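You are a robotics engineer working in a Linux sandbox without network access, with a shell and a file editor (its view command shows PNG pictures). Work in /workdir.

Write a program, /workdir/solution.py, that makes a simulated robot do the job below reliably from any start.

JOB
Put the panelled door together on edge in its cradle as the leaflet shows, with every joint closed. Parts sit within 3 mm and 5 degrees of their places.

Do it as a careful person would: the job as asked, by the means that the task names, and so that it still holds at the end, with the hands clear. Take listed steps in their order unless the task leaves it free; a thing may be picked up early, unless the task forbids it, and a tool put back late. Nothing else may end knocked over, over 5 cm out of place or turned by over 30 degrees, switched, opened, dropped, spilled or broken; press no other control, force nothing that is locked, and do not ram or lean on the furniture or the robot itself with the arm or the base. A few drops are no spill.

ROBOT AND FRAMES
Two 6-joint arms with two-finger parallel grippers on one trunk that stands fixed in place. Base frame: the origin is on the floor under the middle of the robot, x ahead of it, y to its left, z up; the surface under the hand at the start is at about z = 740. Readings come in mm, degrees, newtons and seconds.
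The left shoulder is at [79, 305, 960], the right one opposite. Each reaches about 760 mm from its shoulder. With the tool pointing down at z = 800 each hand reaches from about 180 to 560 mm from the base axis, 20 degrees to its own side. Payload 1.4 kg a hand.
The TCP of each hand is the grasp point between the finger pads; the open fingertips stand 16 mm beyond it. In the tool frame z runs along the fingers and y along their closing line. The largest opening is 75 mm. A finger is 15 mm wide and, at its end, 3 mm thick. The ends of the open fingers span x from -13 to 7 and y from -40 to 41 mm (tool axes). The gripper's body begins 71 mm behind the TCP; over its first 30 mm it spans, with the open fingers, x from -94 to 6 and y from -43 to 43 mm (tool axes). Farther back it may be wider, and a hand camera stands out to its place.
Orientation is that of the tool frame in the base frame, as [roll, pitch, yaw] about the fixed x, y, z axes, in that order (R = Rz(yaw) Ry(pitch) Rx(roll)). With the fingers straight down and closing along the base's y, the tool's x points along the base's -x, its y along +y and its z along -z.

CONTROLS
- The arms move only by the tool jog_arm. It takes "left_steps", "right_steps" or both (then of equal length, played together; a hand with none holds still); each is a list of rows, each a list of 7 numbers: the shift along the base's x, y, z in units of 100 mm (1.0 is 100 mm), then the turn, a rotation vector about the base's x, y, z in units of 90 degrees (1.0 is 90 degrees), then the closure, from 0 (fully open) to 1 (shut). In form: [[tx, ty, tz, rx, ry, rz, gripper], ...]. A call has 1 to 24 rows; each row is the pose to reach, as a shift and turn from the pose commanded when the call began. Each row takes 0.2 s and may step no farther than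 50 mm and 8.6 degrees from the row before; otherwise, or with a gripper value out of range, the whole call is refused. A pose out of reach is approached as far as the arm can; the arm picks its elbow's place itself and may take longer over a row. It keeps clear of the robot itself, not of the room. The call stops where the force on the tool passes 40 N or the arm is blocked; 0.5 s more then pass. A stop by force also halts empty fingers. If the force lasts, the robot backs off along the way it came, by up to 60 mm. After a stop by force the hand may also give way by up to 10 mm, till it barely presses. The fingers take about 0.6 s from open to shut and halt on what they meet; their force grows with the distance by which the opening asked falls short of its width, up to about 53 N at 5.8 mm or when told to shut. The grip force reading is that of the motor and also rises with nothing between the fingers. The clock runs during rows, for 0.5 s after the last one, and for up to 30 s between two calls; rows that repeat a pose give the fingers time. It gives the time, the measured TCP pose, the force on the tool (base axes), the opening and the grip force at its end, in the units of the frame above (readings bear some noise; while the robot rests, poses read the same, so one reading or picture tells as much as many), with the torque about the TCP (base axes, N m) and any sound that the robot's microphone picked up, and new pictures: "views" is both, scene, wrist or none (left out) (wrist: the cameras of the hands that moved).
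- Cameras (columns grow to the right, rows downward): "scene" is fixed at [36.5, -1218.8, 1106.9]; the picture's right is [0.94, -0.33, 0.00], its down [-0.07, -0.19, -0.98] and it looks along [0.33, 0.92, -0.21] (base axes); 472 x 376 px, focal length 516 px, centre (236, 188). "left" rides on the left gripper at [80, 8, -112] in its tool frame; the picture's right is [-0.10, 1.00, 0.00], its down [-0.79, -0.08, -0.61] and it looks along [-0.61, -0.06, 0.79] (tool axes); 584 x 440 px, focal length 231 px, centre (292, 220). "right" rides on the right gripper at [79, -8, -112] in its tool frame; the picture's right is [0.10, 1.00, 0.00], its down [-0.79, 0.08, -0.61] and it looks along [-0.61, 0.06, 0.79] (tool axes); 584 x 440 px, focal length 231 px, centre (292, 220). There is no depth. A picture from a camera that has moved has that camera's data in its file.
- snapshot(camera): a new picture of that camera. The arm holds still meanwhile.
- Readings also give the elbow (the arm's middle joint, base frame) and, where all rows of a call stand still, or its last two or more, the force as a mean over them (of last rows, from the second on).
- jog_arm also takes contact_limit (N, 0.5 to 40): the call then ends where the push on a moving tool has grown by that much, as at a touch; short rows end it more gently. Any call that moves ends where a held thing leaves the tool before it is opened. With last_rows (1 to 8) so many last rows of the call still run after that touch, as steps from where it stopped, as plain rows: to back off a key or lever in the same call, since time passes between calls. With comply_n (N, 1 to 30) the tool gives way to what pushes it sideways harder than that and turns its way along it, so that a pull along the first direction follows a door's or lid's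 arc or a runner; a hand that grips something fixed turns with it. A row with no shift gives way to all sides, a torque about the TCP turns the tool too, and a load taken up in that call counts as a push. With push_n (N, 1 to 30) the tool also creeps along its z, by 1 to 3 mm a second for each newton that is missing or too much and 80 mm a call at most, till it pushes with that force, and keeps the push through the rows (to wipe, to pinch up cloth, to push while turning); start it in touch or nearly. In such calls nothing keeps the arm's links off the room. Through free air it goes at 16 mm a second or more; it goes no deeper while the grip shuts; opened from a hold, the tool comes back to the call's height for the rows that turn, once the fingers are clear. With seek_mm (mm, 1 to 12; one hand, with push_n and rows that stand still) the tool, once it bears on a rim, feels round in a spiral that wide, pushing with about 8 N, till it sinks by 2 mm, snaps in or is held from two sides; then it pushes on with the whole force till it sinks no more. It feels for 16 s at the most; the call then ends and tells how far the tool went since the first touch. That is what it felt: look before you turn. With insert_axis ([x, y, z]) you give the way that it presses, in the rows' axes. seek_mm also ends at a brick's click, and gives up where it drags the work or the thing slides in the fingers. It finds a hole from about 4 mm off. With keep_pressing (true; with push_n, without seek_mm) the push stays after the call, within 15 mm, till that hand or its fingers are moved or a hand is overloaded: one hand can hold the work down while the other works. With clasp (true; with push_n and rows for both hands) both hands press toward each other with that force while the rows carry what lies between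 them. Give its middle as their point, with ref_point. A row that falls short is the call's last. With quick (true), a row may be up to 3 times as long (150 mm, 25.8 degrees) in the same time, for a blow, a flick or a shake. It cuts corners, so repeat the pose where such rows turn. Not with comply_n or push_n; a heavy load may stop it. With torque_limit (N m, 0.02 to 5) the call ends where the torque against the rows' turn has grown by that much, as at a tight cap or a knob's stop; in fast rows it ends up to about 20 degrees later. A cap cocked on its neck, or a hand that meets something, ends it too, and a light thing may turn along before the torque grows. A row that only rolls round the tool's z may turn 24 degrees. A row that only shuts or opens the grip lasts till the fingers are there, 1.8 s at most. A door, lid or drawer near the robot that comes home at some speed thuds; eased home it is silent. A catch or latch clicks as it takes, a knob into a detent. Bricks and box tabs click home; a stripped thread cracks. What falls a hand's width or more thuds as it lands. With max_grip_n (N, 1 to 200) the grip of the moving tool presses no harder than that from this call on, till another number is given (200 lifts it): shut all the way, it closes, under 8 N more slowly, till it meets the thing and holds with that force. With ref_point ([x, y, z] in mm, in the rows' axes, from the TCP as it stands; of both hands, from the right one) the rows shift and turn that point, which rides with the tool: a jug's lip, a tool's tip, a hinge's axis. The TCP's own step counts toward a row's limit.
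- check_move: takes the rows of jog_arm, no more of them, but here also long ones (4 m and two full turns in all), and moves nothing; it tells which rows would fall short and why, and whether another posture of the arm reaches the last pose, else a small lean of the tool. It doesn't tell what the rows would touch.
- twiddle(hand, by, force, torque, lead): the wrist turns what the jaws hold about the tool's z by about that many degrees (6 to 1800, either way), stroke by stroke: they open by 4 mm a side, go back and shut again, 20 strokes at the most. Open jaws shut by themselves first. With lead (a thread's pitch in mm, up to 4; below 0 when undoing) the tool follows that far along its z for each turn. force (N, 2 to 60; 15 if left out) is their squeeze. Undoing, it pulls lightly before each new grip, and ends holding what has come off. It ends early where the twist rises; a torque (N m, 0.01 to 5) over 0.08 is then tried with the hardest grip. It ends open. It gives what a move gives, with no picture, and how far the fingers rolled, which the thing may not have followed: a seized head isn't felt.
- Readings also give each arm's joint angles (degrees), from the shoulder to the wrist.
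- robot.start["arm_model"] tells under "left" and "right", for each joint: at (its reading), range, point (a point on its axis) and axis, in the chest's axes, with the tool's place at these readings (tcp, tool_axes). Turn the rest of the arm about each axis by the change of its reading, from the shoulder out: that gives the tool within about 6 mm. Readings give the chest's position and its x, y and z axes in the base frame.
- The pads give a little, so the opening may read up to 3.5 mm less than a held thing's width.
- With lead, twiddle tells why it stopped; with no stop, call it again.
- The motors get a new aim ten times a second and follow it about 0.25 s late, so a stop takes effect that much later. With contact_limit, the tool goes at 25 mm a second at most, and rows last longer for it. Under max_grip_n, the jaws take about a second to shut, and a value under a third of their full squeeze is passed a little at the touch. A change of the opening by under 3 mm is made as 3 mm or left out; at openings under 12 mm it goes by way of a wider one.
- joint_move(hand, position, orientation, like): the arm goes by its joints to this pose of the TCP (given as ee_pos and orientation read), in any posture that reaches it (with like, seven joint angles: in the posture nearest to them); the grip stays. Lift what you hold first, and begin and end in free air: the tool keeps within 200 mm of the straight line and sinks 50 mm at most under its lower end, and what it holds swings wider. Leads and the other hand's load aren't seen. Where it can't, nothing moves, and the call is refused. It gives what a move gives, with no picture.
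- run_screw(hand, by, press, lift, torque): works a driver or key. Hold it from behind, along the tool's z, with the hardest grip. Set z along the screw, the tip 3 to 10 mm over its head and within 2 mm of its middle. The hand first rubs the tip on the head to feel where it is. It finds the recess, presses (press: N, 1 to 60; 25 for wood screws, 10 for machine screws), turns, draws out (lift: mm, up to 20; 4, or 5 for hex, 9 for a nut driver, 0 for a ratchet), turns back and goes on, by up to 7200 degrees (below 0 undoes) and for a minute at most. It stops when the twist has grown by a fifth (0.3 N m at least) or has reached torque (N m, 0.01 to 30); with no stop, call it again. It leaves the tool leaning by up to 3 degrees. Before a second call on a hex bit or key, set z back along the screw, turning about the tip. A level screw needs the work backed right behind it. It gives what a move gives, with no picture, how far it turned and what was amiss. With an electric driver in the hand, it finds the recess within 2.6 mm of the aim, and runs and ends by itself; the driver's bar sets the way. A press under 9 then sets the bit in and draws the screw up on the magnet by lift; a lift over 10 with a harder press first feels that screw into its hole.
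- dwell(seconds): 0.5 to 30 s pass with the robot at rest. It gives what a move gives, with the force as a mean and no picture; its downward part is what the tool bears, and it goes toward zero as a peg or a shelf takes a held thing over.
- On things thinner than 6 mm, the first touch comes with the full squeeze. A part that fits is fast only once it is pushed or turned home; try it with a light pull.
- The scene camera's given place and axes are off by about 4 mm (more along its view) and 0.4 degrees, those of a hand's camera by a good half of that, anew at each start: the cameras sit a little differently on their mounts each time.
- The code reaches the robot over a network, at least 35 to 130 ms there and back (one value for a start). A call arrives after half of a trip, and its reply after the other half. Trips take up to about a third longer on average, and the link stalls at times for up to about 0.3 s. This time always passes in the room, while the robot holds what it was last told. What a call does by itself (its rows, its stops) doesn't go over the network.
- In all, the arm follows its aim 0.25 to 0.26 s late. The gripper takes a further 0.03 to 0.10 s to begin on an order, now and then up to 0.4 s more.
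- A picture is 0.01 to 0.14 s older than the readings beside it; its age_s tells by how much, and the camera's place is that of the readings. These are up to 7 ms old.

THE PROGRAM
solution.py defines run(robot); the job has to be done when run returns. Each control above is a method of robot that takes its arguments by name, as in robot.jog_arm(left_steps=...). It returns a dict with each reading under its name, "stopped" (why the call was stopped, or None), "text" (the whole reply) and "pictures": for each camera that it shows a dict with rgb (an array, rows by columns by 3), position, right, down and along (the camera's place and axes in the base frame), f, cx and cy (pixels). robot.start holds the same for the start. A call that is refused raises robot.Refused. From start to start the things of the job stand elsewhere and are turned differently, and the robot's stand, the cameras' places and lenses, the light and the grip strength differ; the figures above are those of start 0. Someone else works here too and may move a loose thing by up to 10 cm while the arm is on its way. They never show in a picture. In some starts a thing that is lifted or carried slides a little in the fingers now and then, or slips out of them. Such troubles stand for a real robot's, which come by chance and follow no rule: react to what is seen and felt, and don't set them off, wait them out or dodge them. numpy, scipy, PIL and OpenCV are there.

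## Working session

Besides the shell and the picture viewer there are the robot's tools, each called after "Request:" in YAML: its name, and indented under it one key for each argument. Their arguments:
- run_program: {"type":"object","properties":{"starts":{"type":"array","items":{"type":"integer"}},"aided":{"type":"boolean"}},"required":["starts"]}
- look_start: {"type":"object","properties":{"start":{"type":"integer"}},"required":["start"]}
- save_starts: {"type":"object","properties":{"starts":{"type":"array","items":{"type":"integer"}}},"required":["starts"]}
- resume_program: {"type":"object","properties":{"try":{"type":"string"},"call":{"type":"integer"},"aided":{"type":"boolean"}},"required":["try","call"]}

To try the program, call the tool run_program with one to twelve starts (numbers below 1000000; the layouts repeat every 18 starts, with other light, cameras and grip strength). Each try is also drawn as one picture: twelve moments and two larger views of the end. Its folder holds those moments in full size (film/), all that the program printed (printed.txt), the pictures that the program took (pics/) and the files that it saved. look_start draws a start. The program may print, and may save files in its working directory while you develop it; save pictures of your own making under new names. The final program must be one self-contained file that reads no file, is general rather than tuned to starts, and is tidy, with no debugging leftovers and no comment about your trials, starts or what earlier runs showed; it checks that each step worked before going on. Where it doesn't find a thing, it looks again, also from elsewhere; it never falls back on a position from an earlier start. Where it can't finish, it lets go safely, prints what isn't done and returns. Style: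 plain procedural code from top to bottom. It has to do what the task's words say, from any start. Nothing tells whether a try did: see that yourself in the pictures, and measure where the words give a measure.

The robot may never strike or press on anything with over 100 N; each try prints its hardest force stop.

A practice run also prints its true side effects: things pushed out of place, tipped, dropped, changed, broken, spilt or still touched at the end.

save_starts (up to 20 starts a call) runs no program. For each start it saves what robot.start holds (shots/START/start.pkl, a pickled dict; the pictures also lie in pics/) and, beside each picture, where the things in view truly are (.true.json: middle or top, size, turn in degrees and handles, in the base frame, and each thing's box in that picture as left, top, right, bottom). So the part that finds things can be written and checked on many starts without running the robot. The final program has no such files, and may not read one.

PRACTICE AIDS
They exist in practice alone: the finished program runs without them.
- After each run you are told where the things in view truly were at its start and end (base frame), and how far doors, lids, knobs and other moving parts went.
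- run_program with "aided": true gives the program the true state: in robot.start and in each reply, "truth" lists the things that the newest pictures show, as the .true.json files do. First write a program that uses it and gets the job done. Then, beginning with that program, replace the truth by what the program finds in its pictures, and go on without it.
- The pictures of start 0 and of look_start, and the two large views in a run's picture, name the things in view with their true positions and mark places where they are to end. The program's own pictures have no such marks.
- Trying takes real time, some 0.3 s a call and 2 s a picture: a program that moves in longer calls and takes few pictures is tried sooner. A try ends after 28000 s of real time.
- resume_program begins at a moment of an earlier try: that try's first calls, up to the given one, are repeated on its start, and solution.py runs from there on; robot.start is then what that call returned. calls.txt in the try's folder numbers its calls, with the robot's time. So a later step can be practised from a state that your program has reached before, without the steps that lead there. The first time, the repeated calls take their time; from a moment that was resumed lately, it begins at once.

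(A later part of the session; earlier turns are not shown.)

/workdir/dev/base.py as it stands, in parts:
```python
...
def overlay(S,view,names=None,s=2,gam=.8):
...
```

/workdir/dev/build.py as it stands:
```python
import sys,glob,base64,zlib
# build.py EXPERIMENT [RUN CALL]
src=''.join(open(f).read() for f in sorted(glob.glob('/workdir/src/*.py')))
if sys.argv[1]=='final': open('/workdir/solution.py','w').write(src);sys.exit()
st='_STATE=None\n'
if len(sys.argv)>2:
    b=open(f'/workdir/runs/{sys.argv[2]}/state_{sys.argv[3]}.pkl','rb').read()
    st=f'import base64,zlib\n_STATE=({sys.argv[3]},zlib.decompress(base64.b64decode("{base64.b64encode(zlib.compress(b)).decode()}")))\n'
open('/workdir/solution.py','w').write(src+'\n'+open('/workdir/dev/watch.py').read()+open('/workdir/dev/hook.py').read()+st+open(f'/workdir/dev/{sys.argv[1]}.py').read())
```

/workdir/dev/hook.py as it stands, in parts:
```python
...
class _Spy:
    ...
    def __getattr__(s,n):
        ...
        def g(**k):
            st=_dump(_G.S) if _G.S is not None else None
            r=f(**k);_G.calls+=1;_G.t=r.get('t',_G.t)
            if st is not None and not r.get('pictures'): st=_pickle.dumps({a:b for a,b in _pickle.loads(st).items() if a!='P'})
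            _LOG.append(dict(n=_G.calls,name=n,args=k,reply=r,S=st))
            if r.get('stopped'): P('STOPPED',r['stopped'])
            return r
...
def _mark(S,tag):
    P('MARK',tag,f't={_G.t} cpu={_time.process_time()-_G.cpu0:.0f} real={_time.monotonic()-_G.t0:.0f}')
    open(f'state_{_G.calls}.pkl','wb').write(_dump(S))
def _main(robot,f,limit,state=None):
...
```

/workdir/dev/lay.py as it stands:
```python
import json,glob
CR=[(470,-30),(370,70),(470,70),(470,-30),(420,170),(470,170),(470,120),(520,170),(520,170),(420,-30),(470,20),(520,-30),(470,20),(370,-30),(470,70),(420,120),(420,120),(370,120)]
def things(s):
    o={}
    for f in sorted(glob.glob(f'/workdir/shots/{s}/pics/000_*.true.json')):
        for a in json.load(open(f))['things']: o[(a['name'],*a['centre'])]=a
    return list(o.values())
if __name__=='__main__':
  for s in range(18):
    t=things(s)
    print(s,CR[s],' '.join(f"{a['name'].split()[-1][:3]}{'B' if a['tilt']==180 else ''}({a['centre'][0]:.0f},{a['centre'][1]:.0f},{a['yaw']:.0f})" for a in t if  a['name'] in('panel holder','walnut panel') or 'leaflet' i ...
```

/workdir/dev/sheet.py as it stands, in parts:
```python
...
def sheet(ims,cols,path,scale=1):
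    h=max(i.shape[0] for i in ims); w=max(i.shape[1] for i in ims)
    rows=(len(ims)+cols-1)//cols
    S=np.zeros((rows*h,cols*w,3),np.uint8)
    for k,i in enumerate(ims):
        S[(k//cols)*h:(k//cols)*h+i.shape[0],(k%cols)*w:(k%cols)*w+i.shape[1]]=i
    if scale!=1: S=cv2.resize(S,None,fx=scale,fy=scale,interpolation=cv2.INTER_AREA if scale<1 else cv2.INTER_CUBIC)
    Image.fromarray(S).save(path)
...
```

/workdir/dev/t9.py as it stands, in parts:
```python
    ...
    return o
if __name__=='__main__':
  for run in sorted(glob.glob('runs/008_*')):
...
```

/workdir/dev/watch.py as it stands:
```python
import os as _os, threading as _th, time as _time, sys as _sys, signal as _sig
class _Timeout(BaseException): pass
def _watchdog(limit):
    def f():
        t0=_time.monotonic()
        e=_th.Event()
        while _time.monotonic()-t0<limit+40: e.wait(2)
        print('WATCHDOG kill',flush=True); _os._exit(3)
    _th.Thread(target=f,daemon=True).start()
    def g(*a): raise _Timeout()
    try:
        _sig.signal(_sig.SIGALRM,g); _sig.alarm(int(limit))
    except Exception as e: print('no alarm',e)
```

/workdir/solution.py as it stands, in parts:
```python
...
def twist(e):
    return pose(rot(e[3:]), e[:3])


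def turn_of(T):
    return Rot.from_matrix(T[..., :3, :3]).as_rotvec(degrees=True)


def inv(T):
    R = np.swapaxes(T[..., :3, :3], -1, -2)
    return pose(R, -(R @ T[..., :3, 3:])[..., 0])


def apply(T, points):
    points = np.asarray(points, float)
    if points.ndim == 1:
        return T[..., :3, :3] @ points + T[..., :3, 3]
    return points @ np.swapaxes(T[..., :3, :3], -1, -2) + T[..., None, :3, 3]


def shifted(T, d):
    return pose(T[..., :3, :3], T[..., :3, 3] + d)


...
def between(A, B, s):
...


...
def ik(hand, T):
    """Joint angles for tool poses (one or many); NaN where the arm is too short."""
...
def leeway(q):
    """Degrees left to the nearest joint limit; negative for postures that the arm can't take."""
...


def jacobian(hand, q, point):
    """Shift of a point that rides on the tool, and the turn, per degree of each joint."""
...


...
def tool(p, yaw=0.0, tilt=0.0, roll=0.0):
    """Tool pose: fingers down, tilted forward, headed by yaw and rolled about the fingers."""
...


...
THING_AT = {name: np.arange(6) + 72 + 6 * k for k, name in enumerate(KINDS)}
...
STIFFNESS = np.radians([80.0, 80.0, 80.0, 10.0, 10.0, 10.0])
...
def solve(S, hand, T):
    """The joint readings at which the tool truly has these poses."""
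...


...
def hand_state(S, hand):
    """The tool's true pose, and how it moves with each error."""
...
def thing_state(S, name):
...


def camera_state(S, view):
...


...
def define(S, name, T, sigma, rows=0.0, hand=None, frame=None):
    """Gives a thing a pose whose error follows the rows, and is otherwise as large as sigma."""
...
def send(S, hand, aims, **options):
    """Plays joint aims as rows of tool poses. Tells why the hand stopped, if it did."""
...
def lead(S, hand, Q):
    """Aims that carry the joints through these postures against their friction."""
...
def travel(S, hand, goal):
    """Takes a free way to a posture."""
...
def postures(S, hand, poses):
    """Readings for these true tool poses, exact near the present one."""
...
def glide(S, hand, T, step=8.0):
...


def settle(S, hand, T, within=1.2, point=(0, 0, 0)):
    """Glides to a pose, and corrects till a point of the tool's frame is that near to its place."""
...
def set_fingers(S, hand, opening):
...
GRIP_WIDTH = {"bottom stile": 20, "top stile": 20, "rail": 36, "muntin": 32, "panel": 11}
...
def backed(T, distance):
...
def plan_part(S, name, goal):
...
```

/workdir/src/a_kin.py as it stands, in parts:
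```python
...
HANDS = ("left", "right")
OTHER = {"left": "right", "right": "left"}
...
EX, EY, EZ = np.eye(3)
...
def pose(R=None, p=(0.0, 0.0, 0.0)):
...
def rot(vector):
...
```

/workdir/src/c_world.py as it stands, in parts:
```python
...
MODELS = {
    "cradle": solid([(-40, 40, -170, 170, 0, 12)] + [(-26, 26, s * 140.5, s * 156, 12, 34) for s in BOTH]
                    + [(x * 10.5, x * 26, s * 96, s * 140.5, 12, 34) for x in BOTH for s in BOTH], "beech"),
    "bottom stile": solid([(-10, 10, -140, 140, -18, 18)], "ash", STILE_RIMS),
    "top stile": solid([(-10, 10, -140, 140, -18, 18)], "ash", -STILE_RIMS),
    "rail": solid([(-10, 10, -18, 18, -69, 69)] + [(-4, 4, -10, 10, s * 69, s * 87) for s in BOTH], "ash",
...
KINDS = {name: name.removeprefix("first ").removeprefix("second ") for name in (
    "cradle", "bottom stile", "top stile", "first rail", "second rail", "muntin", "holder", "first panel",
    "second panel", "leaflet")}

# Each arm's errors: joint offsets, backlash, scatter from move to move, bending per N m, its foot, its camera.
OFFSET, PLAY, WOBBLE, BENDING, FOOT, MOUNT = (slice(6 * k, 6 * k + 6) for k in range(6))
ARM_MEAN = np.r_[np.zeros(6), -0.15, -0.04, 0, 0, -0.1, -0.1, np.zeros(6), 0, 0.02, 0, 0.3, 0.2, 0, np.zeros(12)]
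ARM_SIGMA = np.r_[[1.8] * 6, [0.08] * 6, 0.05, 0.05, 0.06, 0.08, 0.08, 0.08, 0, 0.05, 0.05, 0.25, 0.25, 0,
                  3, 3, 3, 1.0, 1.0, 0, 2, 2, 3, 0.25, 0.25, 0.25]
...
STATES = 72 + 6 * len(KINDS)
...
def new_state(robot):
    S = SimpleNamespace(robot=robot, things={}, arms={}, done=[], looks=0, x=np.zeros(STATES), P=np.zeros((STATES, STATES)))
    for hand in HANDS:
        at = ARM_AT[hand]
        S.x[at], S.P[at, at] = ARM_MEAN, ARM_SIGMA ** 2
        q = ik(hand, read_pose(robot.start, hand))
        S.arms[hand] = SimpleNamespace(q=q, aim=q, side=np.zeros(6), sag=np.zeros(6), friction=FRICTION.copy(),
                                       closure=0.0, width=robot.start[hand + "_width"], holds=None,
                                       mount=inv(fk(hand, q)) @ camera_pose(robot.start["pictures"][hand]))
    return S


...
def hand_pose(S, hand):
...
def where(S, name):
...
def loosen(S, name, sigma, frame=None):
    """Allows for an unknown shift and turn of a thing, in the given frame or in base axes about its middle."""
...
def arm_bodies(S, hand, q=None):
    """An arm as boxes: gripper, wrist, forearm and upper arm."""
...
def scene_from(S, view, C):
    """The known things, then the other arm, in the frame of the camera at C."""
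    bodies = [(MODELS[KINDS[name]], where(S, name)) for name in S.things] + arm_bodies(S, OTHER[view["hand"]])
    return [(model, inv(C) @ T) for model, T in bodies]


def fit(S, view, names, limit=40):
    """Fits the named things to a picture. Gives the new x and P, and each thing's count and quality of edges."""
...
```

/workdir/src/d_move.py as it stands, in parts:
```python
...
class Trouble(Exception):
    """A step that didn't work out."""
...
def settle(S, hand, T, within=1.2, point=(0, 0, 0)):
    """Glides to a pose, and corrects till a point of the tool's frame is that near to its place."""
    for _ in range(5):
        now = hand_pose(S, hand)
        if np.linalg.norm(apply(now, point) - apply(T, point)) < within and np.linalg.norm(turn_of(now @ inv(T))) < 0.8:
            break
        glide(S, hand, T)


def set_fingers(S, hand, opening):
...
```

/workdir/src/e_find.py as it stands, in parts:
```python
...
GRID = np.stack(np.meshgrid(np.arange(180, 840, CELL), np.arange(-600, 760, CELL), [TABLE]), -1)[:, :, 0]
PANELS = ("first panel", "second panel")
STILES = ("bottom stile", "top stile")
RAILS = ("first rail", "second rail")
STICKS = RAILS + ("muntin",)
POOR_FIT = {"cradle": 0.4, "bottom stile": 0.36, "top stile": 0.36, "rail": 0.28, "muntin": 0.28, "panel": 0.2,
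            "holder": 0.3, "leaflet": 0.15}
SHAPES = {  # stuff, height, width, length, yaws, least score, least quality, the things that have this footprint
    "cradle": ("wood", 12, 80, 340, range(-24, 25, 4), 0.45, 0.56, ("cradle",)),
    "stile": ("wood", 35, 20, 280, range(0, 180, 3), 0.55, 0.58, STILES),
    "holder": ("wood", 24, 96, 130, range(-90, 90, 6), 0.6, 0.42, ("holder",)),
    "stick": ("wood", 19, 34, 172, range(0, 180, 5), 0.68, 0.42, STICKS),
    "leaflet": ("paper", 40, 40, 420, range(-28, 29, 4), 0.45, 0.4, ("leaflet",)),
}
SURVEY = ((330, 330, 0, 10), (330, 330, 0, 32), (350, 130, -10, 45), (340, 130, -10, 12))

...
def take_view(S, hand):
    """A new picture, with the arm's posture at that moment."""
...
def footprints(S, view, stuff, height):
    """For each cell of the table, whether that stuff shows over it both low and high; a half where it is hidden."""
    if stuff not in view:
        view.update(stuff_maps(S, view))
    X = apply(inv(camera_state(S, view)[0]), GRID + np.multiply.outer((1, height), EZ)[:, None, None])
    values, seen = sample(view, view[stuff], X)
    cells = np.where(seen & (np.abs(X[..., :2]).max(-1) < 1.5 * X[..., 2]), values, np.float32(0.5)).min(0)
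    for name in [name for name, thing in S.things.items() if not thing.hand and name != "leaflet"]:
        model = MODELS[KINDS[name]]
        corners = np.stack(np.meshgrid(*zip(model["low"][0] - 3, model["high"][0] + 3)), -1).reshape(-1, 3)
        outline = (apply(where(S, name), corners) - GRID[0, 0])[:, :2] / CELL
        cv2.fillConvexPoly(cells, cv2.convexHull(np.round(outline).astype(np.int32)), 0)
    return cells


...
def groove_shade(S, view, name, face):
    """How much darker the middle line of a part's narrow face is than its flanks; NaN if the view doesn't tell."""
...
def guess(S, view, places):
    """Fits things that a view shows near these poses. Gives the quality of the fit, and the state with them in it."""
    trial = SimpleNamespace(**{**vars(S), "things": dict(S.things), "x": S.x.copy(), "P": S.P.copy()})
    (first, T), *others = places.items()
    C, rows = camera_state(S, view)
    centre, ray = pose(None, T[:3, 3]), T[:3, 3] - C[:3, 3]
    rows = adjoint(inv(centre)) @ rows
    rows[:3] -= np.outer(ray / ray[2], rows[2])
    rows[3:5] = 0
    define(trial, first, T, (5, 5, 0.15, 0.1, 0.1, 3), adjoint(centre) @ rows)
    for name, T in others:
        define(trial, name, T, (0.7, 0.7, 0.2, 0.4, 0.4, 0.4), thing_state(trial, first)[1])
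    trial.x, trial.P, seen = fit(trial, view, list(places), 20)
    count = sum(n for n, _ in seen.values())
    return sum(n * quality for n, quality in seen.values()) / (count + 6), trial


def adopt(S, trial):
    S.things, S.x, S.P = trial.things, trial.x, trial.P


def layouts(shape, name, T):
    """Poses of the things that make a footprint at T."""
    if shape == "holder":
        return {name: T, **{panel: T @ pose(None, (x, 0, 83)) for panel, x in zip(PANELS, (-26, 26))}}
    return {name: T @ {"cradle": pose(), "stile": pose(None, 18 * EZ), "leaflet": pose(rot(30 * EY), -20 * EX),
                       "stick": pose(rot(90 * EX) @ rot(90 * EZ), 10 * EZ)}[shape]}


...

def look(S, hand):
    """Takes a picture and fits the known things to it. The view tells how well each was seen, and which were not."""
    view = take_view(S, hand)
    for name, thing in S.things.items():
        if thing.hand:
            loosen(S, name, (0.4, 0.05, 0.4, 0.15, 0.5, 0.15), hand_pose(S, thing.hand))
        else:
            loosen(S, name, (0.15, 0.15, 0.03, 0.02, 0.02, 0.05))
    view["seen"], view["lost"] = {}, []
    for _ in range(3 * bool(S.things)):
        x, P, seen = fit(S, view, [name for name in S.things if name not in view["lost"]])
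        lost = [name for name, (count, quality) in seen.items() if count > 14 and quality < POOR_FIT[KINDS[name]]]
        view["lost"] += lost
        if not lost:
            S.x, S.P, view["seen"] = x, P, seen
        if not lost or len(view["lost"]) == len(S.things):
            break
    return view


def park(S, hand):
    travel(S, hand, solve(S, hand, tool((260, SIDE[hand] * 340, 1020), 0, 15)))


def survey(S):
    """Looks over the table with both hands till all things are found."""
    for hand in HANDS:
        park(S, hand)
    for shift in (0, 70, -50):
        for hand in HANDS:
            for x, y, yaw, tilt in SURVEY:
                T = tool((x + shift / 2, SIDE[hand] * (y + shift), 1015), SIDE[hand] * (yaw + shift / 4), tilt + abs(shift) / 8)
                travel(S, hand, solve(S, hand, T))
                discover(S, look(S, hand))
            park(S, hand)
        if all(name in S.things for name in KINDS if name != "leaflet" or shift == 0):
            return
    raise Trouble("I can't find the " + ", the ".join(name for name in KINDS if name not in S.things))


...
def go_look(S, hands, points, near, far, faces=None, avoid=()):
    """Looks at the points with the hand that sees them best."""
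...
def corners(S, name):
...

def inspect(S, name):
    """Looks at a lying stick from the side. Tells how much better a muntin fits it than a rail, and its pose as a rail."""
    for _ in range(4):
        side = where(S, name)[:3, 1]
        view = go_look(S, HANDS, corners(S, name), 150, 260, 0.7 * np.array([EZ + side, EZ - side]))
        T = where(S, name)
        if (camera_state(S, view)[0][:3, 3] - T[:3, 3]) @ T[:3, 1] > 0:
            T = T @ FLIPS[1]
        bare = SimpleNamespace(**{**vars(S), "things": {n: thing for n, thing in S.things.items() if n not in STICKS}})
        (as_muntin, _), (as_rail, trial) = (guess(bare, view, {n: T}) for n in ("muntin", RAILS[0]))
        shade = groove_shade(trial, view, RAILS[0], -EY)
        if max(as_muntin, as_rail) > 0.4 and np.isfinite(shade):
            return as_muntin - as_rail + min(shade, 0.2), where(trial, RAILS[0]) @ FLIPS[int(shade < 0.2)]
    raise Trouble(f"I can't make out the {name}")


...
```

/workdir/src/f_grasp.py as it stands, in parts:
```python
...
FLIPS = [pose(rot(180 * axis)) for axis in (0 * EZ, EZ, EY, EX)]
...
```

View /workdir/dev/s.png

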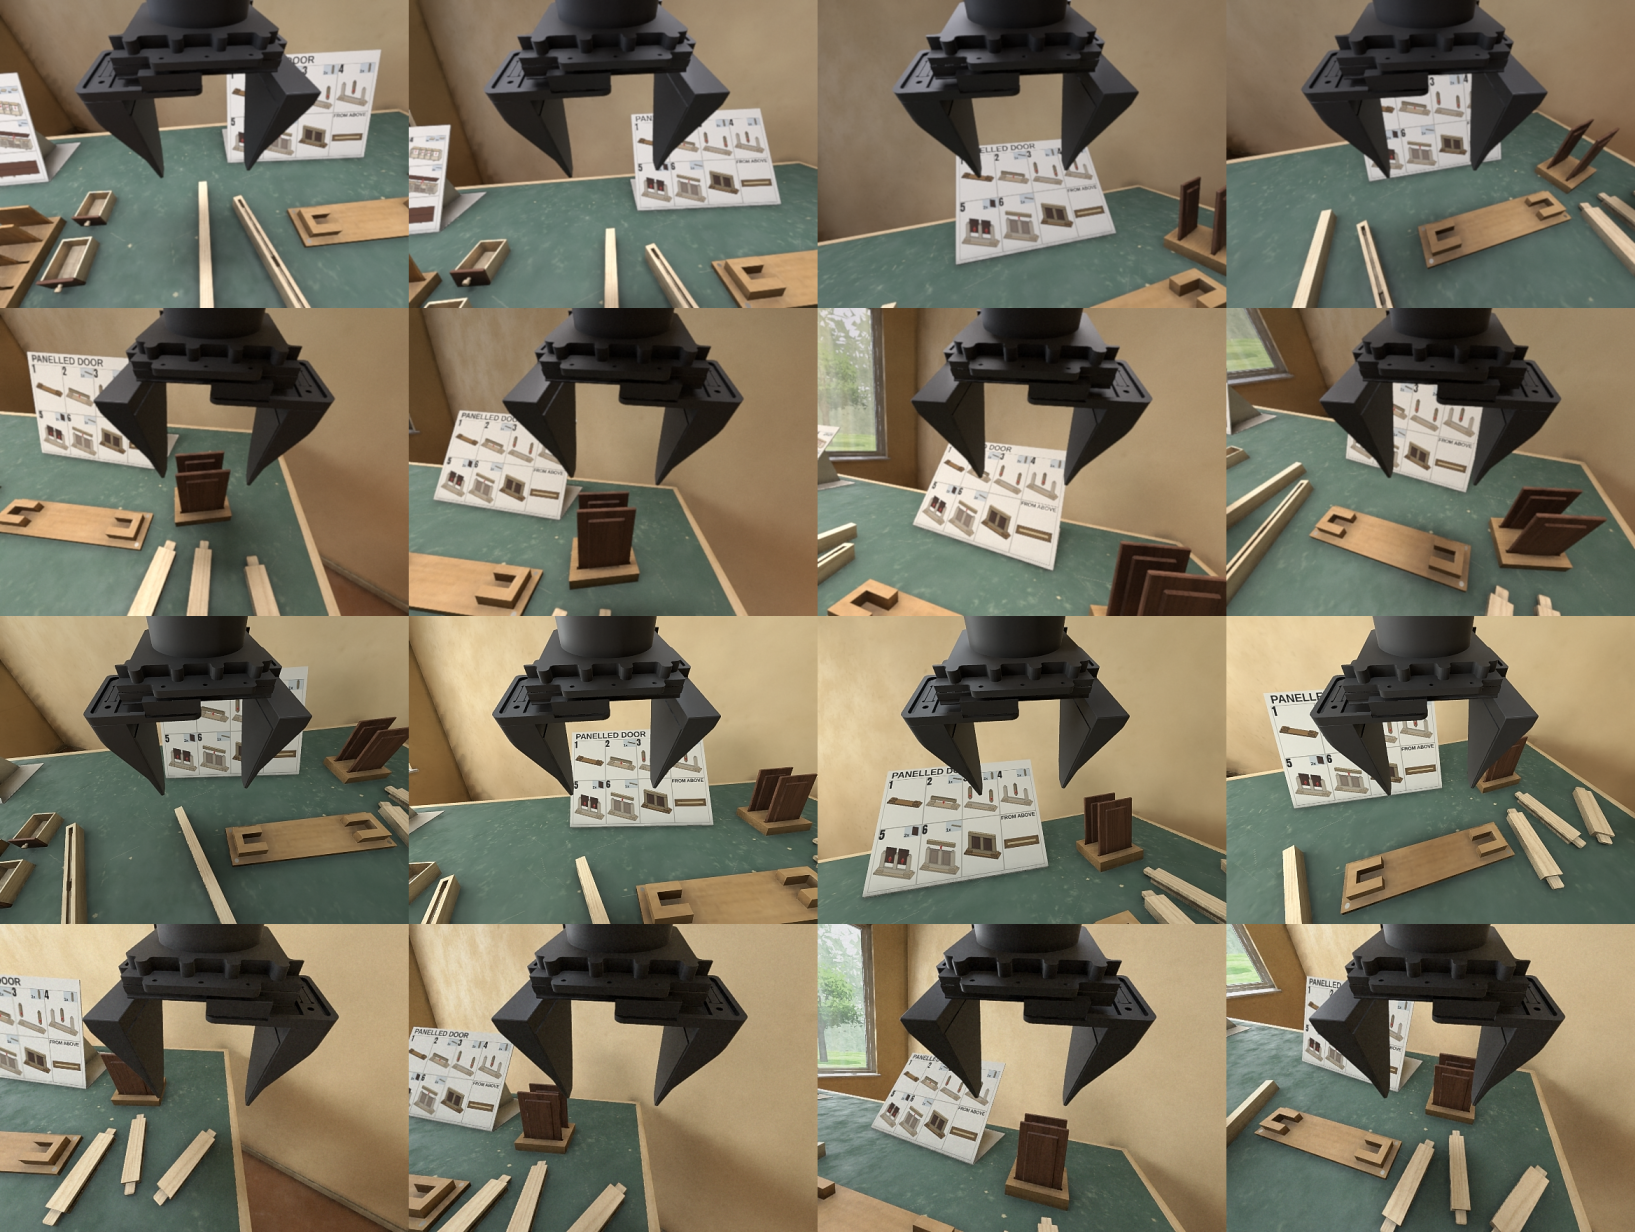

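```bash
cd /workdir; python3 - <<'E'
p='src/e_find.py';s=open(p).read()
s=s.replace("SURVEY = ((330, 330, 0, 10), (330, 330, 0, 32), (350, 130, -10, 45), (340, 130, -10, 12))","SURVEY = ((245, 430, 12, 5), (310, 330, 0, 30), (340, 130, -10, 42), (260, 150, -10, 6))")
s=s.replace('''if not thing.hand and name != "leaflet"]:''','''if not thing.hand and name not in S.missing | {"leaflet"}]:''')
s=s.replace('''"things": dict(S.things), "x": S.x.copy(), "P": S.P.copy()})''','''"things": {name: thing for name, thing in S.things.items() if name not in S.missing},
                               "x": S.x.copy(), "P": S.P.copy()})''')
s=s.replace('''def adopt(S, trial):
    S.things, S.x, S.P = trial.things, trial.x, trial.P


''','')
a=s.index('def layouts');b=s.index('def park')
s=s[:a]+'''def layouts(S, shape, name, T):
    """Poses of the things that make a footprint at T, turned as little as may be from how they were."""
    rest = {"stile": pose(None, 18 * EZ), "leaflet": pose(rot(30 * EY), -20 * EX),
            "stick": pose(rot(90 * EX) @ rot(90 * EZ), 10 * EZ)}.get(shape, pose())
    if name in S.things and (T @ rest)[:3, 1] @ where(S, name)[:3, 1] < 0:
        T = T @ pose(rot(180 * EZ))
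    standing = {panel: T @ pose(None, (x, 0, 83)) for panel, x in zip(PANELS, (-26, 26)) if panel in S.in_holder}
    return {name: T @ rest, **(standing if shape == "holder" else {})}


def discover(S, view):
    """Searches a picture for the things that are missing."""
    for shape, (stuff, height, width, length, yaws, least_score, least_quality, names) in SHAPES.items():
        if not S.missing & set(names):
            continue
        for score, T in rectangles(footprints(S, view, stuff, height), width, length, yaws, shape in ("holder", "leaflet")):
            wanted = {KINDS[name]: name for name in names[::-1] if name in S.missing and score > least_score}
            found = [(*guess(S, view, layouts(S, shape, name, T)), name) for name in wanted.values()]
            if shape == "stile":
                found = [(quality, trial, name) for quality, trial, name in found
                         if (groove_shade(trial, view, name, EZ) - 0.25) * (1 if name == "bottom stile" else -1) > 0]
            quality, trial, _ = max(found, key=lambda f: f[0], default=(0, None, None))
            if quality > least_quality:
                S.things, S.x, S.P = {**S.things, **trial.things}, trial.x, trial.P
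                S.missing = S.missing - set(trial.things)


def look(S, hand):
    """Takes a picture, fits the known things to it and searches it for the missing ones.

    The view tells how well each thing was seen, and which were not where they should be."""
    view = take_view(S, hand)
    for name, thing in S.things.items():
        if thing.hand:
            loosen(S, name, (0.4, 0.05, 0.4, 0.15, 0.5, 0.15), hand_pose(S, thing.hand))
        else:
            loosen(S, name, (0.15, 0.15, 0.03, 0.02, 0.02, 0.05))
    view["seen"], view["lost"] = {}, {}
    for _ in range(3):
        names = [name for name in S.things if name not in S.missing and name not in view["lost"]]
        x, P, seen = fit(S, view, names) if names else (S.x, S.P, {})
        lost = {name: count for name, (count, quality) in seen.items() if count > 14 and quality < POOR_FIT[KINDS[name]]}
        view["lost"].update(lost)
        if not lost:
            S.x, S.P, view["seen"] = x, P, seen
            break
    for name in STILES + STICKS + ("holder",):
        if view["lost"].get(name, 0) > 30 and name not in S.done and not S.things[name].hand:
            S.missing = S.missing | {name} | (S.in_holder if name == "holder" else set())
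    discover(S, view)
    return view


'''+s[b:]
s=s.replace('''                discover(S, look(S, hand))
''','''                look(S, hand)
''')
s=s.replace('''        if all(name in S.things for name in KINDS if name != "leaflet" or shift == 0):
            return
    raise Trouble("I can't find the " + ", the ".join(name for name in KINDS if name not in S.things))
''','''        if not S.missing:
            return
    S.missing -= {"leaflet"}
    if S.missing:
        raise Trouble("I can't find the " + " and the ".join(sorted(S.missing)))
''')
s=s.replace("for shift in (0, 70, -50):","for shift in (0, 70, -30):")
s=s.replace('''def inspect(S, name):''','''def find_missing(S):
    """Looks for things that have been moved, first around their last places."""
    for near in (200, 280, 340):
        for name in sorted(S.missing - set(PANELS)):
            if name in S.missing:
                around = np.array([(x, y, 0) for x in (-70, 70) for y in (-70, 70)])
                go_look(S, HANDS, (corners(S, name)[:, None] + around).reshape(-1, 3), near, near + 120, EZ[None])
    if S.missing:
        survey(S)


def inspect(S, name):''')
s=s.replace('''    for _ in range(4):
        side = where(S, name)[:3, 1]
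        view = go_look(S, HANDS, corners(S, name), 150, 260, 0.7 * np.array([EZ + side, EZ - side]))
''','''    for _ in range(5):
        find_missing(S)
        side = where(S, name)[:3, 1]
        view = go_look(S, HANDS, corners(S, name), 150, 260, 0.7 * np.array([EZ + side, EZ - side]))
        if name in view["lost"]:
            continue
''')
s=s.replace('''{n: thing for n, thing in S.things.items() if n not in STICKS}})''','''{n: thing for n, thing in S.things.items() if n not in STICKS}})''')
s=s.replace('''            return as_muntin - as_rail + min(shade, 0.2), where(trial, RAILS[0]) @ FLIPS[int(shade < 0.2)]''','''            S.things[name].T = S.things[name].T
            return as_muntin - as_rail + min(shade, 0.2), where(trial, RAILS[0]) @ FLIPS[int(shade < 0.2)]''')
open(p,'w').write(s)
p='src/c_world.py';s=open(p).read()
s=s.replace('''    S = SimpleNamespace(robot=robot, things={}, arms={}, done=[], looks=0, x=np.zeros(STATES), P=np.zeros((STATES, STATES)))''','''    S = SimpleNamespace(robot=robot, things={}, arms={}, missing=set(KINDS), in_holder=set(PANELS), done=[], looks=0,
                        x=np.zeros(STATES), P=np.zeros((STATES, STATES)))''')
s=s.replace('''    "second panel", "leaflet")}
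''','''    "second panel", "leaflet")}
STILES = ("bottom stile", "top stile")
RAILS = ("first rail", "second rail")
STICKS = RAILS + ("muntin",)
PANELS = ("first panel", "second panel")
''')
s=s.replace('''    bodies = [(MODELS[KINDS[name]], where(S, name)) for name in S.things] + arm_bodies(S, OTHER[view["hand"]])
''','''    bodies = [(MODELS[KINDS[name]], where(S, name)) for name in S.things] + arm_bodies(S, OTHER[view["hand"]])
''')
open(p,'w').write(s)
p='src/e_find.py';s=open(p).read()
s=s.replace('''PANELS = ("first panel", "second panel")
STILES = ("bottom stile", "top stile")
RAILS = ("first rail", "second rail")
STICKS = RAILS + ("muntin",)
''','')
open(p,'w').write(s)
E
sed -n '/^def inspect/,$p' src/e_find.py
```

```text
def inspect(S, name):
    """Looks at a lying stick from the side. Tells how much better a muntin fits it than a rail, and its pose as a rail."""
    for _ in range(5):
        find_missing(S)
        side = where(S, name)[:3, 1]
        view = go_look(S, HANDS, corners(S, name), 150, 260, 0.7 * np.array([EZ + side, EZ - side]))
        if name in view["lost"]:
            continue
        T = where(S, name)
        if (camera_state(S, view)[0][:3, 3] - T[:3, 3]) @ T[:3, 1] > 0:
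            T = T @ FLIPS[1]
        bare = SimpleNamespace(**{**vars(S), "things": {n: thing for n, thing in S.things.items() if n not in STICKS}})
        (as_muntin, _), (as_rail, trial) = (guess(bare, view, {n: T}) for n in ("muntin", RAILS[0]))
        shade = groove_shade(trial, view, RAILS[0], -EY)
        if max(as_muntin, as_rail) > 0.4 and np.isfinite(shade):
            S.things[name].T = S.things[name].T
            return as_muntin - as_rail + min(shade, 0.2), where(trial, RAILS[0]) @ FLIPS[int(shade < 0.2)]
    raise Trouble(f"I can't make out the {name}")


def sort_sticks(S):
    """Tells the muntin from the rails, and finds the rails' grooves."""
    found = sorted((inspect(S, name) for name in STICKS), key=lambda f: f[0])
    for name, (_, T) in zip(STICKS, found):
        define(S, name, T, (2, 2, 0.2, 0.1, 0.1, 1))
```

```bash
cd /workdir; python3 - <<'E'
p='src/e_find.py';s=open(p).read()
s=s[:s.index('def inspect')]+'''def inspect(S, name):
    """Looks at a lying stick from the side to find its groove. Tells how much more it looks like a muntin than a rail."""
    for _ in range(5):
        find_missing(S)
        side = where(S, name)[:3, 1]
        view = go_look(S, HANDS, corners(S, name), 150, 260, 0.7 * np.array([EZ + side, EZ - side]))
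        if name in view["lost"]:
            continue
        T, rows = thing_state(S, name)
        if (camera_state(S, view)[0][:3, 3] - T[:3, 3]) @ T[:3, 1] > 0:
            T = T @ FLIPS[1]
        bare = SimpleNamespace(**{**vars(S), "missing": set(STICKS)})
        (as_muntin, _), (as_rail, trial) = (guess(bare, view, {kind: T}) for kind in ("muntin", RAILS[0]))
        shade = groove_shade(trial, view, RAILS[0], -EY)
        if max(as_muntin, as_rail) > 0.4 and np.isfinite(shade):
            define(S, name, T @ FLIPS[int(shade < 0.2)], (1, 1, 0, 0, 0, 0.3), rows)
            return as_muntin - as_rail + min(shade, 0.2)
    raise Trouble(f"I can't make out the {name}")


def swap(S, a, b):
    """Exchanges the names of two things."""
    order = np.arange(STATES)
    order[THING_AT[a]], order[THING_AT[b]] = THING_AT[b], THING_AT[a]
    S.x, S.P, S.things[a], S.things[b] = S.x[order], S.P[np.ix_(order, order)], S.things[b], S.things[a]


def sort_sticks(S):
    """Tells the muntin from the rails."""
    likeliest = max(STICKS, key=lambda name: inspect(S, name))
    find_missing(S)
    swap(S, likeliest, "muntin")
'''
open(p,'w').write(s)
E
cat > src/g_work.py <<'E'


# ---------------------------------------------------------------- taking parts

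SEATS = {"bottom stile": pose(None, (0, 0, 30)), "first rail": pose(None, (0, 122, 117)),
         "second rail": FLIPS[1] @ pose(None, (0, 122, 117)), "muntin": pose(None, (0, 0, 117)),
         "first panel": pose(None, (0, 60, 117)), "second panel": pose(None, (0, -60, 117)),
         "top stile": pose(None, (0, 0, 204))}


def seat(S, name):
    return where(S, "cradle") @ SEATS[name]


def grip_of(S, name):
    """The pose of the tool that holds a part, in the part's frame."""
    return inv(where(S, name)) @ hand_pose(S, S.things[name].hand)


def close_on(S, name, hand, G):
    """Brings a hand to the pose G on a part and shuts it. Tells whether it has the part."""
    width, planned = GRIP_WIDTH[KINDS[name]], where(S, name)
    set_fingers(S, hand, width + 18)
    travel(S, hand, solve(S, hand, backed(planned @ G, 45)))
    for distance in (22, 0):
        look(S, hand)
        if name in S.missing or np.linalg.norm((where(S, name) - planned)[:3, 3]) > 14:
            return False
        settle(S, hand, backed(where(S, name) @ G, distance), 1.5)
    set_fingers(S, hand, 0)
    if abs(S.arms[hand].width - width + 1.5) < 4:
        return True
    set_fingers(S, hand, width + 18)
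    glide(S, hand, backed(hand_pose(S, hand), 45))
    return False


def hold(S, name, hand, G, flip):
    """Notes that a part now lies between a hand's pads, and renames its sides by the flip."""
    T = hand_pose(S, hand)
    off = inv(T) @ where(S, name) @ G
    off = twist(np.r_[off[:3, 3], turn_of(off)] * (1, 0, 1, 0, 1, 0))
    define(S, name, T @ off @ inv(G) @ flip, (2.5, 0.4, 2.5, 1, 1.5, 0.7), hand_state(S, hand)[1], hand, T)
    S.arms[hand].holds, S.in_holder = name, S.in_holder - {name}


def fetch(S, name):
    """Picks a part up, and gives the plan for it."""
    for _ in range(5):
        find_missing(S)
        plan = plan_part(S, name, seat(S, name))
        if plan is None:
            raise Trouble(f"no hand can bring the {name} to its place")
        hand = plan.taker
        park(S, OTHER[hand])
        if close_on(S, name, hand, plan.take):
            hold(S, name, hand, plan.take, plan.flip if plan.putter == hand else pose())
            glide(S, hand, shifted(hand_pose(S, hand), 30 * EZ))
            look(S, hand)
            return plan
    raise Trouble(f"I can't get hold of the {name}")


def hand_over(S, name, plan):
    giver, taker, G = plan.taker, plan.putter, plan.flip @ plan.put
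    travel(S, giver, solve(S, giver, plan.place @ grip_of(S, name)))
    if not close_on(S, name, taker, G):
        raise Trouble(f"the {taker} hand didn't get the {name}")
    hold(S, name, taker, G, plan.flip)
    S.arms[giver].holds = None
    set_fingers(S, giver, GRIP_WIDTH[KINDS[name]] + 18)
    glide(S, giver, backed(hand_pose(S, giver), 55))
    look(S, giver)
    park(S, giver)


# ---------------------------------------------------------------- mating parts

def place(S, name, T, within=1.0, point=(0, 0, 0)):
    """Brings a held part through free air to a pose."""
    grip = grip_of(S, name)
    settle(S, S.things[name].hand, T @ grip, within, apply(inv(grip), point))


def press(S, name, poses, force, point=(0, 0, 0)):
    """Leads a held part through poses while it pushes with a force at one of its points."""
    hand, grip = S.things[name].hand, grip_of(S, name)
    Q = postures(S, hand, [T @ grip for T in poses])
    torque = np.degrees(jacobian(hand, S.arms[hand].q, apply(where(S, name), point))[:3].T @ force) / 1000
    return send(S, hand, lead(S, hand, Q) + torque / STIFFNESS)


def leaning(goal, pivot, offset, lean):
    """A part's pose, turned about its pivot and shifted from its goal, both in the goal's axes."""
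    return goal @ pose(rot(lean), np.add(pivot, offset)) @ pose(None, -np.asarray(pivot, float))
E
cat >> dev/hook.py <<'E'
def rel(S,name,point=(0,0,0)):
    T=inv(seat(S,name))@where(S,name)
    return f"{name} d={apply(T,point)-point} turn={turn_of(T)}"
def force(S,h):
    r=[l['reply'] for l in _LOG if l['name']!='snapshot'][-1]
    return f"F={np.array(r.get(h+'_mean force') or r[h+'_force'])} w={r[h+'_width']}"
def desc(o):
    T=o.goal@o.put;z=T[:3,2]
    return f"{o.taker[0]}{o.putter[0]} c{o.cost:.1f} p{o.put[1,3]:.0f},{o.put[2,3]:.0f} dir{np.degrees(np.arctan2(z[1],z[0])):.0f}/{np.degrees(np.arccos(-z[2])):.0f} h{o.height}"
E
cat > dev/ex6.py <<'E'
def _ex(S):
    _G.verbose=0
    survey(S);_mark(S,'survey')
    sort_sticks(S);_mark(S,'sorted')
    for n in S.things: P(n,where(S,n)[:3,3],where(S,n)[:3,1])
    _G.verbose=1
    name='bottom stile';plan=fetch(S,name);P(desc(plan),force(S,plan.taker),grip_of(S,name)[:3,3]);h=plan.putter
    S.plan=plan;_mark(S,'fetched')
    travel(S,h,solve(S,h,shifted(seat(S,name),45*EZ)@grip_of(S,name)));look(S,h);P(rel(S,name))
    pts=apply(seat(S,name),[(x,y,z) for x in(-10,10) for y in(-140,-100,0,100,140) for z in(10,40)])
    av=[b for up in (0,30) for b in arm_bodies(S,h,solve(S,h,shifted(seat(S,name),up*EZ)@grip_of(S,name)))]
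    go_look(S,[OTHER[h]],pts,170,330,None,av);P(rel(S,name))
    _mark(S,'hover')
    s,a=1,1;c=np.array([a*10,s*140,-18])
    def at(al,be,dx,dy,dz): return leaning(seat(S,name),c,(-a*dx+a*.5,-s*dy+s*.5,dz),(-s*be,a*al,0))
    def show(t): 
        P(t,rel(S,name,c),force(S,h));look(S,h);look(S,OTHER[h]);P('   ',rel(S,name,c))
    place(S,name,at(14,2,4,6,28),1,c);show('hover')
    place(S,name,at(14,2,4,6,25),1,c);show('hover')
    def go(T,F,n=4): 
        A=where(S,name);press(S,name,[between(A,T,k/n) for k in range(1,n+1)]+[T,T],np.array(F,float))
    go(at(14,2,4,6,18),(0,0,0));show('low')
    go(at(14,2,4,-2,18),(0,s*2,0));show('end')
    go(at(14,0,4,-2,18),(0,s*2,0));show('level')
    go(at(14,0,-2,-1,17),(a*3,s*1,0));show('wall')
    go(at(0,0,-1,0,11),(a*2,0,-2),8);show('upright')
    go(at(0,0,0.5,0.5,-1),(0,0,-6),6);show('down')
def run(robot): _main(robot,_ex,400,_STATE)
E
python3 dev/build.py ex6; python3 -c "
import ast;ast.parse(open('solution.py').read())"; python3 - <<'E'
exec(open('/workdir/dev/base.py').read())
for shift in (0,70,-30):
  print([leeway(ik('left',tool((x + shift / 2,(y + shift), 1015),(yaw + shift / 4), tilt + abs(shift) / 8))).round() for x,y,yaw,tilt in SURVEY])
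E
```

```text
[np.float64(8.0), np.float64(32.0), np.float64(48.0), np.float64(9.0)]
[np.float64(17.0), np.float64(46.0), np.float64(52.0), np.float64(16.0)]
[np.float64(10.0), np.float64(34.0), np.float64(54.0), np.float64(12.0)]
```

Request:
run_program:
  starts: [31,35]

```text
start 31: the program ran to its end; ended at 87 s after 56 calls; force stops 0; side effects: none; picture: runs/010_start31/film.png
truly, at the start (base frame, mm): ash stile middle [306.0, 219.0, 758.0], turned -165.0 degrees; ash stile middle [354.0, 339.0, 758.0], turned -3.0 degrees; ash rail middle [267.0, -245.0, 750.0], turned -100.0 degrees; ash rail middle [258.0, -442.0, 750.0], turned -78.0 degrees; ash muntin middle [275.0, -330.0, 750.0], turned -90.0 degrees; walnut panel middle [425.0, -317.0, 823.0], turned -76.0 degrees; walnut panel middle [476.0, -305.0, 823.0], turned -76.0 degrees; panel holder middle [450.0, -311.0, 752.0], turned -76.0 degrees; leaflet middle [667.0, 31.0, 873.0], turned -94.0 degrees
truly, at the end (base frame, mm): ash stile middle [306.0, 219.0, 758.0], turned -165.0 degrees; ash stile middle [354.0, 339.0, 758.0], turned -3.0 degrees; ash rail middle [267.0, -245.0, 750.0], turned -100.0 degrees; ash rail middle [258.0, -442.0, 750.0], turned -78.0 degrees; ash muntin middle [275.0, -330.0, 750.0], turned -90.0 degrees; walnut panel middle [425.0, -317.0, 823.0], turned -76.0 degrees; walnut panel middle [476.0, -305.0, 823.0], turned -76.0 degrees; panel holder middle [450.0, -311.0, 752.0], turned -76.0 degrees; model drawer middle [339.0, 595.0, 760.0], turned -90.0 degrees; model drawer middle [452.0, 596.0, 760.0], turned -93.0 degrees
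EXC Trouble("I can't find the second rail")

start 35: the program ran to its end; ended at 101 s after 73 calls; force stops 0; side effects: door stile a is still touched; picture: runs/010_start35/film.png
truly, at the start (base frame, mm): ash stile middle [325.0, 594.0, 758.0], turned -154.0 degrees; ash stile middle [334.0, 349.0, 758.0], turned 21.0 degrees; ash rail middle [344.0, -100.0, 750.0], turned -99.0 degrees; ash rail middle [367.0, -304.0, 750.0], turned -125.0 degrees; ash muntin middle [389.0, -184.0, 750.0], turned -78.0 degrees; walnut panel middle [532.0, -141.0, 823.0], turned -88.0 degrees; walnut panel middle [584.0, -139.0, 823.0], turned -88.0 degrees; leaflet middle [680.0, 229.0, 873.0], turned -96.0 degrees
truly, at the end (base frame, mm): ash stile middle [370.0, 120.0, 770.0], turned 90.0 degrees; ash stile middle [334.0, 349.0, 758.0], turned 21.0 degrees; ash rail middle [344.0, -100.0, 750.0], turned -99.0 degrees; ash rail middle [367.0, -304.0, 750.0], turned -125.0 degrees; ash muntin middle [389.0, -184.0, 750.0], turned -78.0 degrees; walnut panel middle [532.0, -141.0, 823.0], turned -88.0 degrees; walnut panel middle [584.0, -139.0, 823.0], turned -88.0 degrees; panel holder middle [558.0, -140.0, 752.0], turned -88.0 degrees; leaflet middle [680.0, 229.0, 873.0], turned -96.0 degrees
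```

```bash
cd /workdir; sed -n '/sorted/,$p' runs/010_start35/out.txt | cut -c1-170; grep look runs/010_start31/out.txt | cut -c1-170 | head -9; cat > dev/pv.py <<'E'
# pv.py RUN call,call,... [cols] [scale] [crop u0,v0,u1,v1 in upright picture] : pictures with overlay
exec(open('/workdir/dev/base.py').read())
def load(run): return pickle.load(open(f'/workdir/runs/{run}/log.pkl','rb'))
def state(l,key='after'):
    S=SimpleNamespace(**pickle.loads(l.get(key) or l['S']))
    S.robot=SimpleNamespace(start={'pictures':l['reply']['pictures']},snapshot=lambda camera:l['reply'])
    return S,take_view(S,l['args']['camera'])
if __name__=='__main__':
    L={l['n']:l for l in load(sys.argv[1])};ims=[];sc=float(sys.argv[4]) if len(sys.argv)>4 else 1
    for k in sys.argv[2].split(','):
        raw=k.endswith('r');l=L[int(k.rstrip('r'))];S,v=state(l)
        im=overlay(S,v,s=sc) if not raw else np.ascontiguousarray(cv2.resize((255*(v['rgb']/255)**.8).astype('u1'),None,fx=sc,fy=sc,interpolation=cv2.INTER_CUBIC)[::-1,::-1])
        if len(sys.argv)>5: a,b,c,d=[int(float(t)*sc) for t in sys.argv[5].split(',')];im=np.ascontiguousarray(im[b:d,a:c])
        cv2.putText(im,k,(5,20),0,.7,(255,255,0),2);ims.append(im)
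    sheet(ims,int(sys.argv[3]) if len(sys.argv)>3 else 3,'/workdir/dev/s.png')
E
python3 dev/pv.py 010_start31 13,15,19 3 1
```

```text
[26] MARK sorted t=42.7 cpu=4 real=19
[26] cradle [372.28 123.3  740.08] [-0.  1.  0.]
[26] top stile [335.55 352.55 758.18] [-0.93 -0.36 -0.  ]
[26] bottom stile [325.56 598.07 757.91] [-0.9  -0.44 -0.  ]
[26] leaflet [592.35 239.43 739.9 ] [ 0.11  0.99 -0.  ]
[26] first rail [346.89 -97.34 750.01] [ 0.15  0.99 -0.  ]
[26] second rail [ 369.73 -301.94  749.91] [0.57 0.82 0.  ]
[26] muntin [ 384.8  -183.31  749.92] [-0.21  0.98 -0.  ]
[26] holder [ 561.22 -137.05  740.08] [-0.03  1.   -0.  ]
[26] first panel [ 535.48 -137.44  823.45] [-0.01  1.    0.  ]
[26] second panel [ 587.59 -135.96  823.15] [-0.02  1.    0.  ]
[27] move right 17 err [ 0.26  0.74 -0.23  0.06  0.13 -0.08] sag [ 0.26  0.03  0.12  0.01 -0.11  0.2 ]
[29] move left 15 err [ 0.42  0.5  -0.33  0.19 -0.33  0.41] sag [ 0.17  0.17 -0.09  0.15 -0.01  0.14]
[30] look left topile:44/0.72 botile:227/0.89 lealet:103/0.37 
[31] move left 4 err [-0.3   0.45 -0.33  0.15 -0.01  0.  ] sag [-0.01  0.44 -0.28  0.24 -0.02  0.15]
[32] move left 1 err [ 0.02 -0.12  0.39 -1.02  0.13 -0.04] sag [ 0.01  0.37 -0.05 -0.37  0.06  0.12]
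[33] move left 1 err [ 0.    0.02  0.14  0.16 -0.04 -0.07] sag [ 0.01  0.38  0.03 -0.27  0.03  0.08]
[34] look left topile:29/0.63 botile:228/0.87 lealet:93/0.55 
[35] move left 4 err [-0.03  0.07 -0.58  0.57 -0.08 -0.13] sag [-0.01  0.42 -0.32  0.07 -0.01 -0.  ]
[36] move left 1 err [-0.06 -0.19  0.32 -0.23 -0.16  0.08] sag [-0.05  0.3  -0.12 -0.07 -0.11  0.05]
[38] move left 4 err [-0.01 -1.52  0.04  0.08  0.    0.39] sag [-0.05 -0.6  -0.1  -0.02 -0.11  0.28]
[39] look left topile:35/0.64 botile:175/0.79 lealet:90/0.56 
[39] ll c0.1 p0,3 dir82/0 h0 F=[-0.28 -0.39 -4.08] w=19.8 [ 0.12 -1.01  3.32]
[39] MARK fetched t=64.3 cpu=4 real=27
[41] move left 23 err [-0.57  0.16 -0.06 -0.14  0.32 -0.56] sag [-0.39 -0.5  -0.14 -0.11  0.08 -0.05]
[42] look left cradle:83/1.09 botile:177/0.62 lealet:63/0.74 holder:48/0.55 firnel:94/0.33 secnel:99/0.58 
[42] bottom stile d=[-6.07 -0.95 46.97] turn=[-0.62 -0.41  0.23]
[43] move right 20 err [-0.38  0.19 -0.98  0.14 -0.43 -0.58] sag [ 0.02  0.14 -0.47  0.09 -0.37 -0.15]
[44] look right cradle:260/0.76 topile:39/0.76 botile:64/0.73 lealet:74/0.26 firail:55/0.94 holder:55/0.79 firnel:54/0.31 
[44] bottom stile d=[-6.76 -6.83 46.52] turn=[-0.21  0.25  0.11]
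[44] MARK hover t=76.2 cpu=4 real=37
[45] move left 8 err [ 0.37  0.13  0.26  0.34 -0.08  0.3 ] sag [-0.17 -0.42  0.01  0.1   0.03  0.12]
[46] move left 1 err [ 0.01  0.13 -0.48  0.42 -0.06 -0.31] sag [-0.16 -0.35 -0.27  0.35 -0.01 -0.06]
[47] move left 1 err [ 0.07 -0.05  0.34 -0.25  0.05  0.17] sag [-0.12 -0.38 -0.07  0.2   0.02  0.04]
[48] move left 1 err [ 0.07 -0.05  0.32  0.2   0.06 -0.03] sag [-0.08 -0.41  0.13  0.32  0.06  0.02]
[49] move left 1 err [ 0.07 -0.08 -0.27  0.15  0.06  0.01] sag [-0.03 -0.45 -0.04  0.41  0.1   0.03]
[49] hover bottom stile d=[-4.58 -4.64 26.67] turn=[-1.97 14.19  0.08] F=[ 0.48 -0.92  0.51] w=19.8
[50] look left cradle:83/1.08 botile:174/0.65 lealet:23/0.66 holder:51/0.53 firnel:65/0.33 secnel:77/0.46 
[51] look right cradle:264/0.76 topile:34/0.81 botile:62/0.66 lealet:58/0.35 firail:55/0.96 holder:57/0.84 firnel:53/0.35 
[51]     bottom stile d=[-2.41 -5.34 26.58] turn=[-2.17 13.92  0.12]
[52] move left 1 err [-0.    0.11  0.17 -0.08  0.08  0.28] sag [-0.04 -0.38  0.07  0.36  0.15  0.2 ]
[53] move left 1 err [ 0.23  0.16 -0.07  0.23  0.03 -0.11] sag [ 0.11 -0.29  0.03  0.5   0.16  0.13]
[53] hover bottom stile d=[-3.28 -4.96 25.03] turn=[-2.19 13.88  0.23] F=[0.63 0.19 0.44] w=19.8
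[54] look left cradle:84/1.09 botile:175/0.65 lealet:22/0.79 holder:52/0.59 firnel:60/0.45 secnel:77/0.48 
[55] look right cradle:262/0.77 topile:35/0.79 botile:62/0.71 lealet:58/0.39 firail:56/0.97 holder:57/0.85 firnel:53/0.32 
[55]     bottom stile d=[-2.42 -6.05 25.11] turn=[-2.24 13.76  0.3 ]
[56] low bottom stile d=[-3.93 -6.74 18.75] turn=[-2.01 13.94  0.09] F=[0.28 0.6  0.72] w=19.8
[57] look left cradle:87/1.08 botile:174/0.65 lealet:18/0.81 holder:54/0.56 firnel:62/0.43 secnel:72/0.44 
[58] look right cradle:236/0.74 topile:35/0.82 botile:64/0.64 lealet:59/0.35 firail:56/0.96 holder:57/0.82 firnel:53/0.35 
[58]     bottom stile d=[-3.64 -7.64 18.54] turn=[-2.11 13.96  0.1 ]
[59] end bottom stile d=[-4.12  2.64 20.29] turn=[-0.76 14.03 -0.19] F=[ 4.95 -6.07 -2.01] w=19.8
[60] look left cradle:102/0.94 botile:174/0.65 lealet:18/0.87 holder:53/0.53 firnel:58/0.41 secnel:59/0.48 
[61] look right cradle:221/0.75 topile:35/0.80 botile:62/0.64 lealet:64/0.33 firail:57/0.95 holder:57/0.84 firnel:51/0.37 
[61]     bottom stile d=[-4.31  1.08 19.94] turn=[-0.76 14.17 -0.23]
[62] level bottom stile d=[-3.84  2.23 18.97] turn=[-0.32 13.85  0.36] F=[-4.61 -0.07  0.75] w=19.8
[63] look left cradle:103/0.96 botile:174/0.65 lealet:19/0.87 holder:52/0.51 firnel:51/0.49 secnel:56/0.49 
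[64] look right cradle:223/0.75 topile:35/0.80 botile:63/0.63 lealet:62/0.36 firail:57/0.96 holder:58/0.82 firnel:52/0.38 
[64]     bottom stile d=[-3.84  1.07 18.91] turn=[-0.48 13.96  0.37]
[65] wall bottom stile d=[ 0.67  2.01 18.85] turn=[-0.07 13.92  0.01] F=[-9.11  1.15  0.71] w=19.8
[66] look left cradle:151/0.93 botile:175/0.65 lealet:20/0.84 holder:52/0.55 firnel:48/0.43 secnel:53/0.46 
[67] look right cradle:226/0.75 topile:35/0.80 botile:59/0.63 lealet:59/0.39 firail:58/0.95 holder:58/0.84 firnel:51/0.37 
[67]     bottom stile d=[-0.09  0.97 19.57] turn=[ 0.07 14.17  0.05]
[68] upright bottom stile d=[1.97 1.47 3.53] turn=[-0.14  0.2   0.2 ] F=[ 3.19 -2.9  -2.65] w=19.8
[69] look left cradle:113/0.91 botile:174/0.65 lealet:42/0.69 holder:36/0.50 firnel:66/0.41 secnel:94/0.52 
[70] look right cradle:230/0.74 topile:35/0.78 botile:77/0.70 lealet:78/0.32 firail:58/0.97 holder:58/0.81 firnel:53/0.36 
[70]     bottom stile d=[0.75 1.07 4.31] turn=[-0.11  0.5   0.  ]
[71] down bottom stile d=[ 0.38  1.4  -1.02] turn=[ 0.15  0.35 -0.04] F=[2.16 0.26 9.84] w=19.8
[72] look left cradle:120/0.86 botile:173/0.64 lealet:38/0.74 holder:39/0.50 firnel:65/0.43 secnel:82/0.52 
[73] look right cradle:231/0.75 topile:35/0.79 botile:69/0.75 lealet:77/0.33 firail:58/0.97 holder:58/0.81 firnel:53/0.35 
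[73]     bottom stile d=[ 0.03  1.13 -0.07] turn=[-0.01  0.35  0.08]
[73] MARK end t=101.0 cpu=6 real=60
[4] look left  
[6] look left botile:127/0.69 
[8] look left botile:22/0.72 cradle:125/0.65 lealet:104/0.48 
[10] look left botile:143/0.85 cradle:193/0.74 lealet:21/0.95 
[13] look right cradle:153/0.82 lealet:84/0.46 firail:92/0.79 
[15] look right cradle:202/0.79 lealet:85/0.47 firail:18/0.52 holder:56/0.90 firnel:105/0.49 secnel:46/0.52 
[17] look right botile:79/0.72 cradle:110/0.82 lealet:119/0.53 topile:47/0.67 holder:15/0.61 firnel:121/0.40 secnel:125/0.43 
[19] look right botile:169/0.81 cradle:185/0.81 lealet:42/0.84 topile:98/0.79 firail:125/0.62 holder:51/0.75 firnel:107/0.43 secnel:46/0.33 
[22] look left botile:113/0.70 lealet:99/0.32 topile:92/0.83 
```

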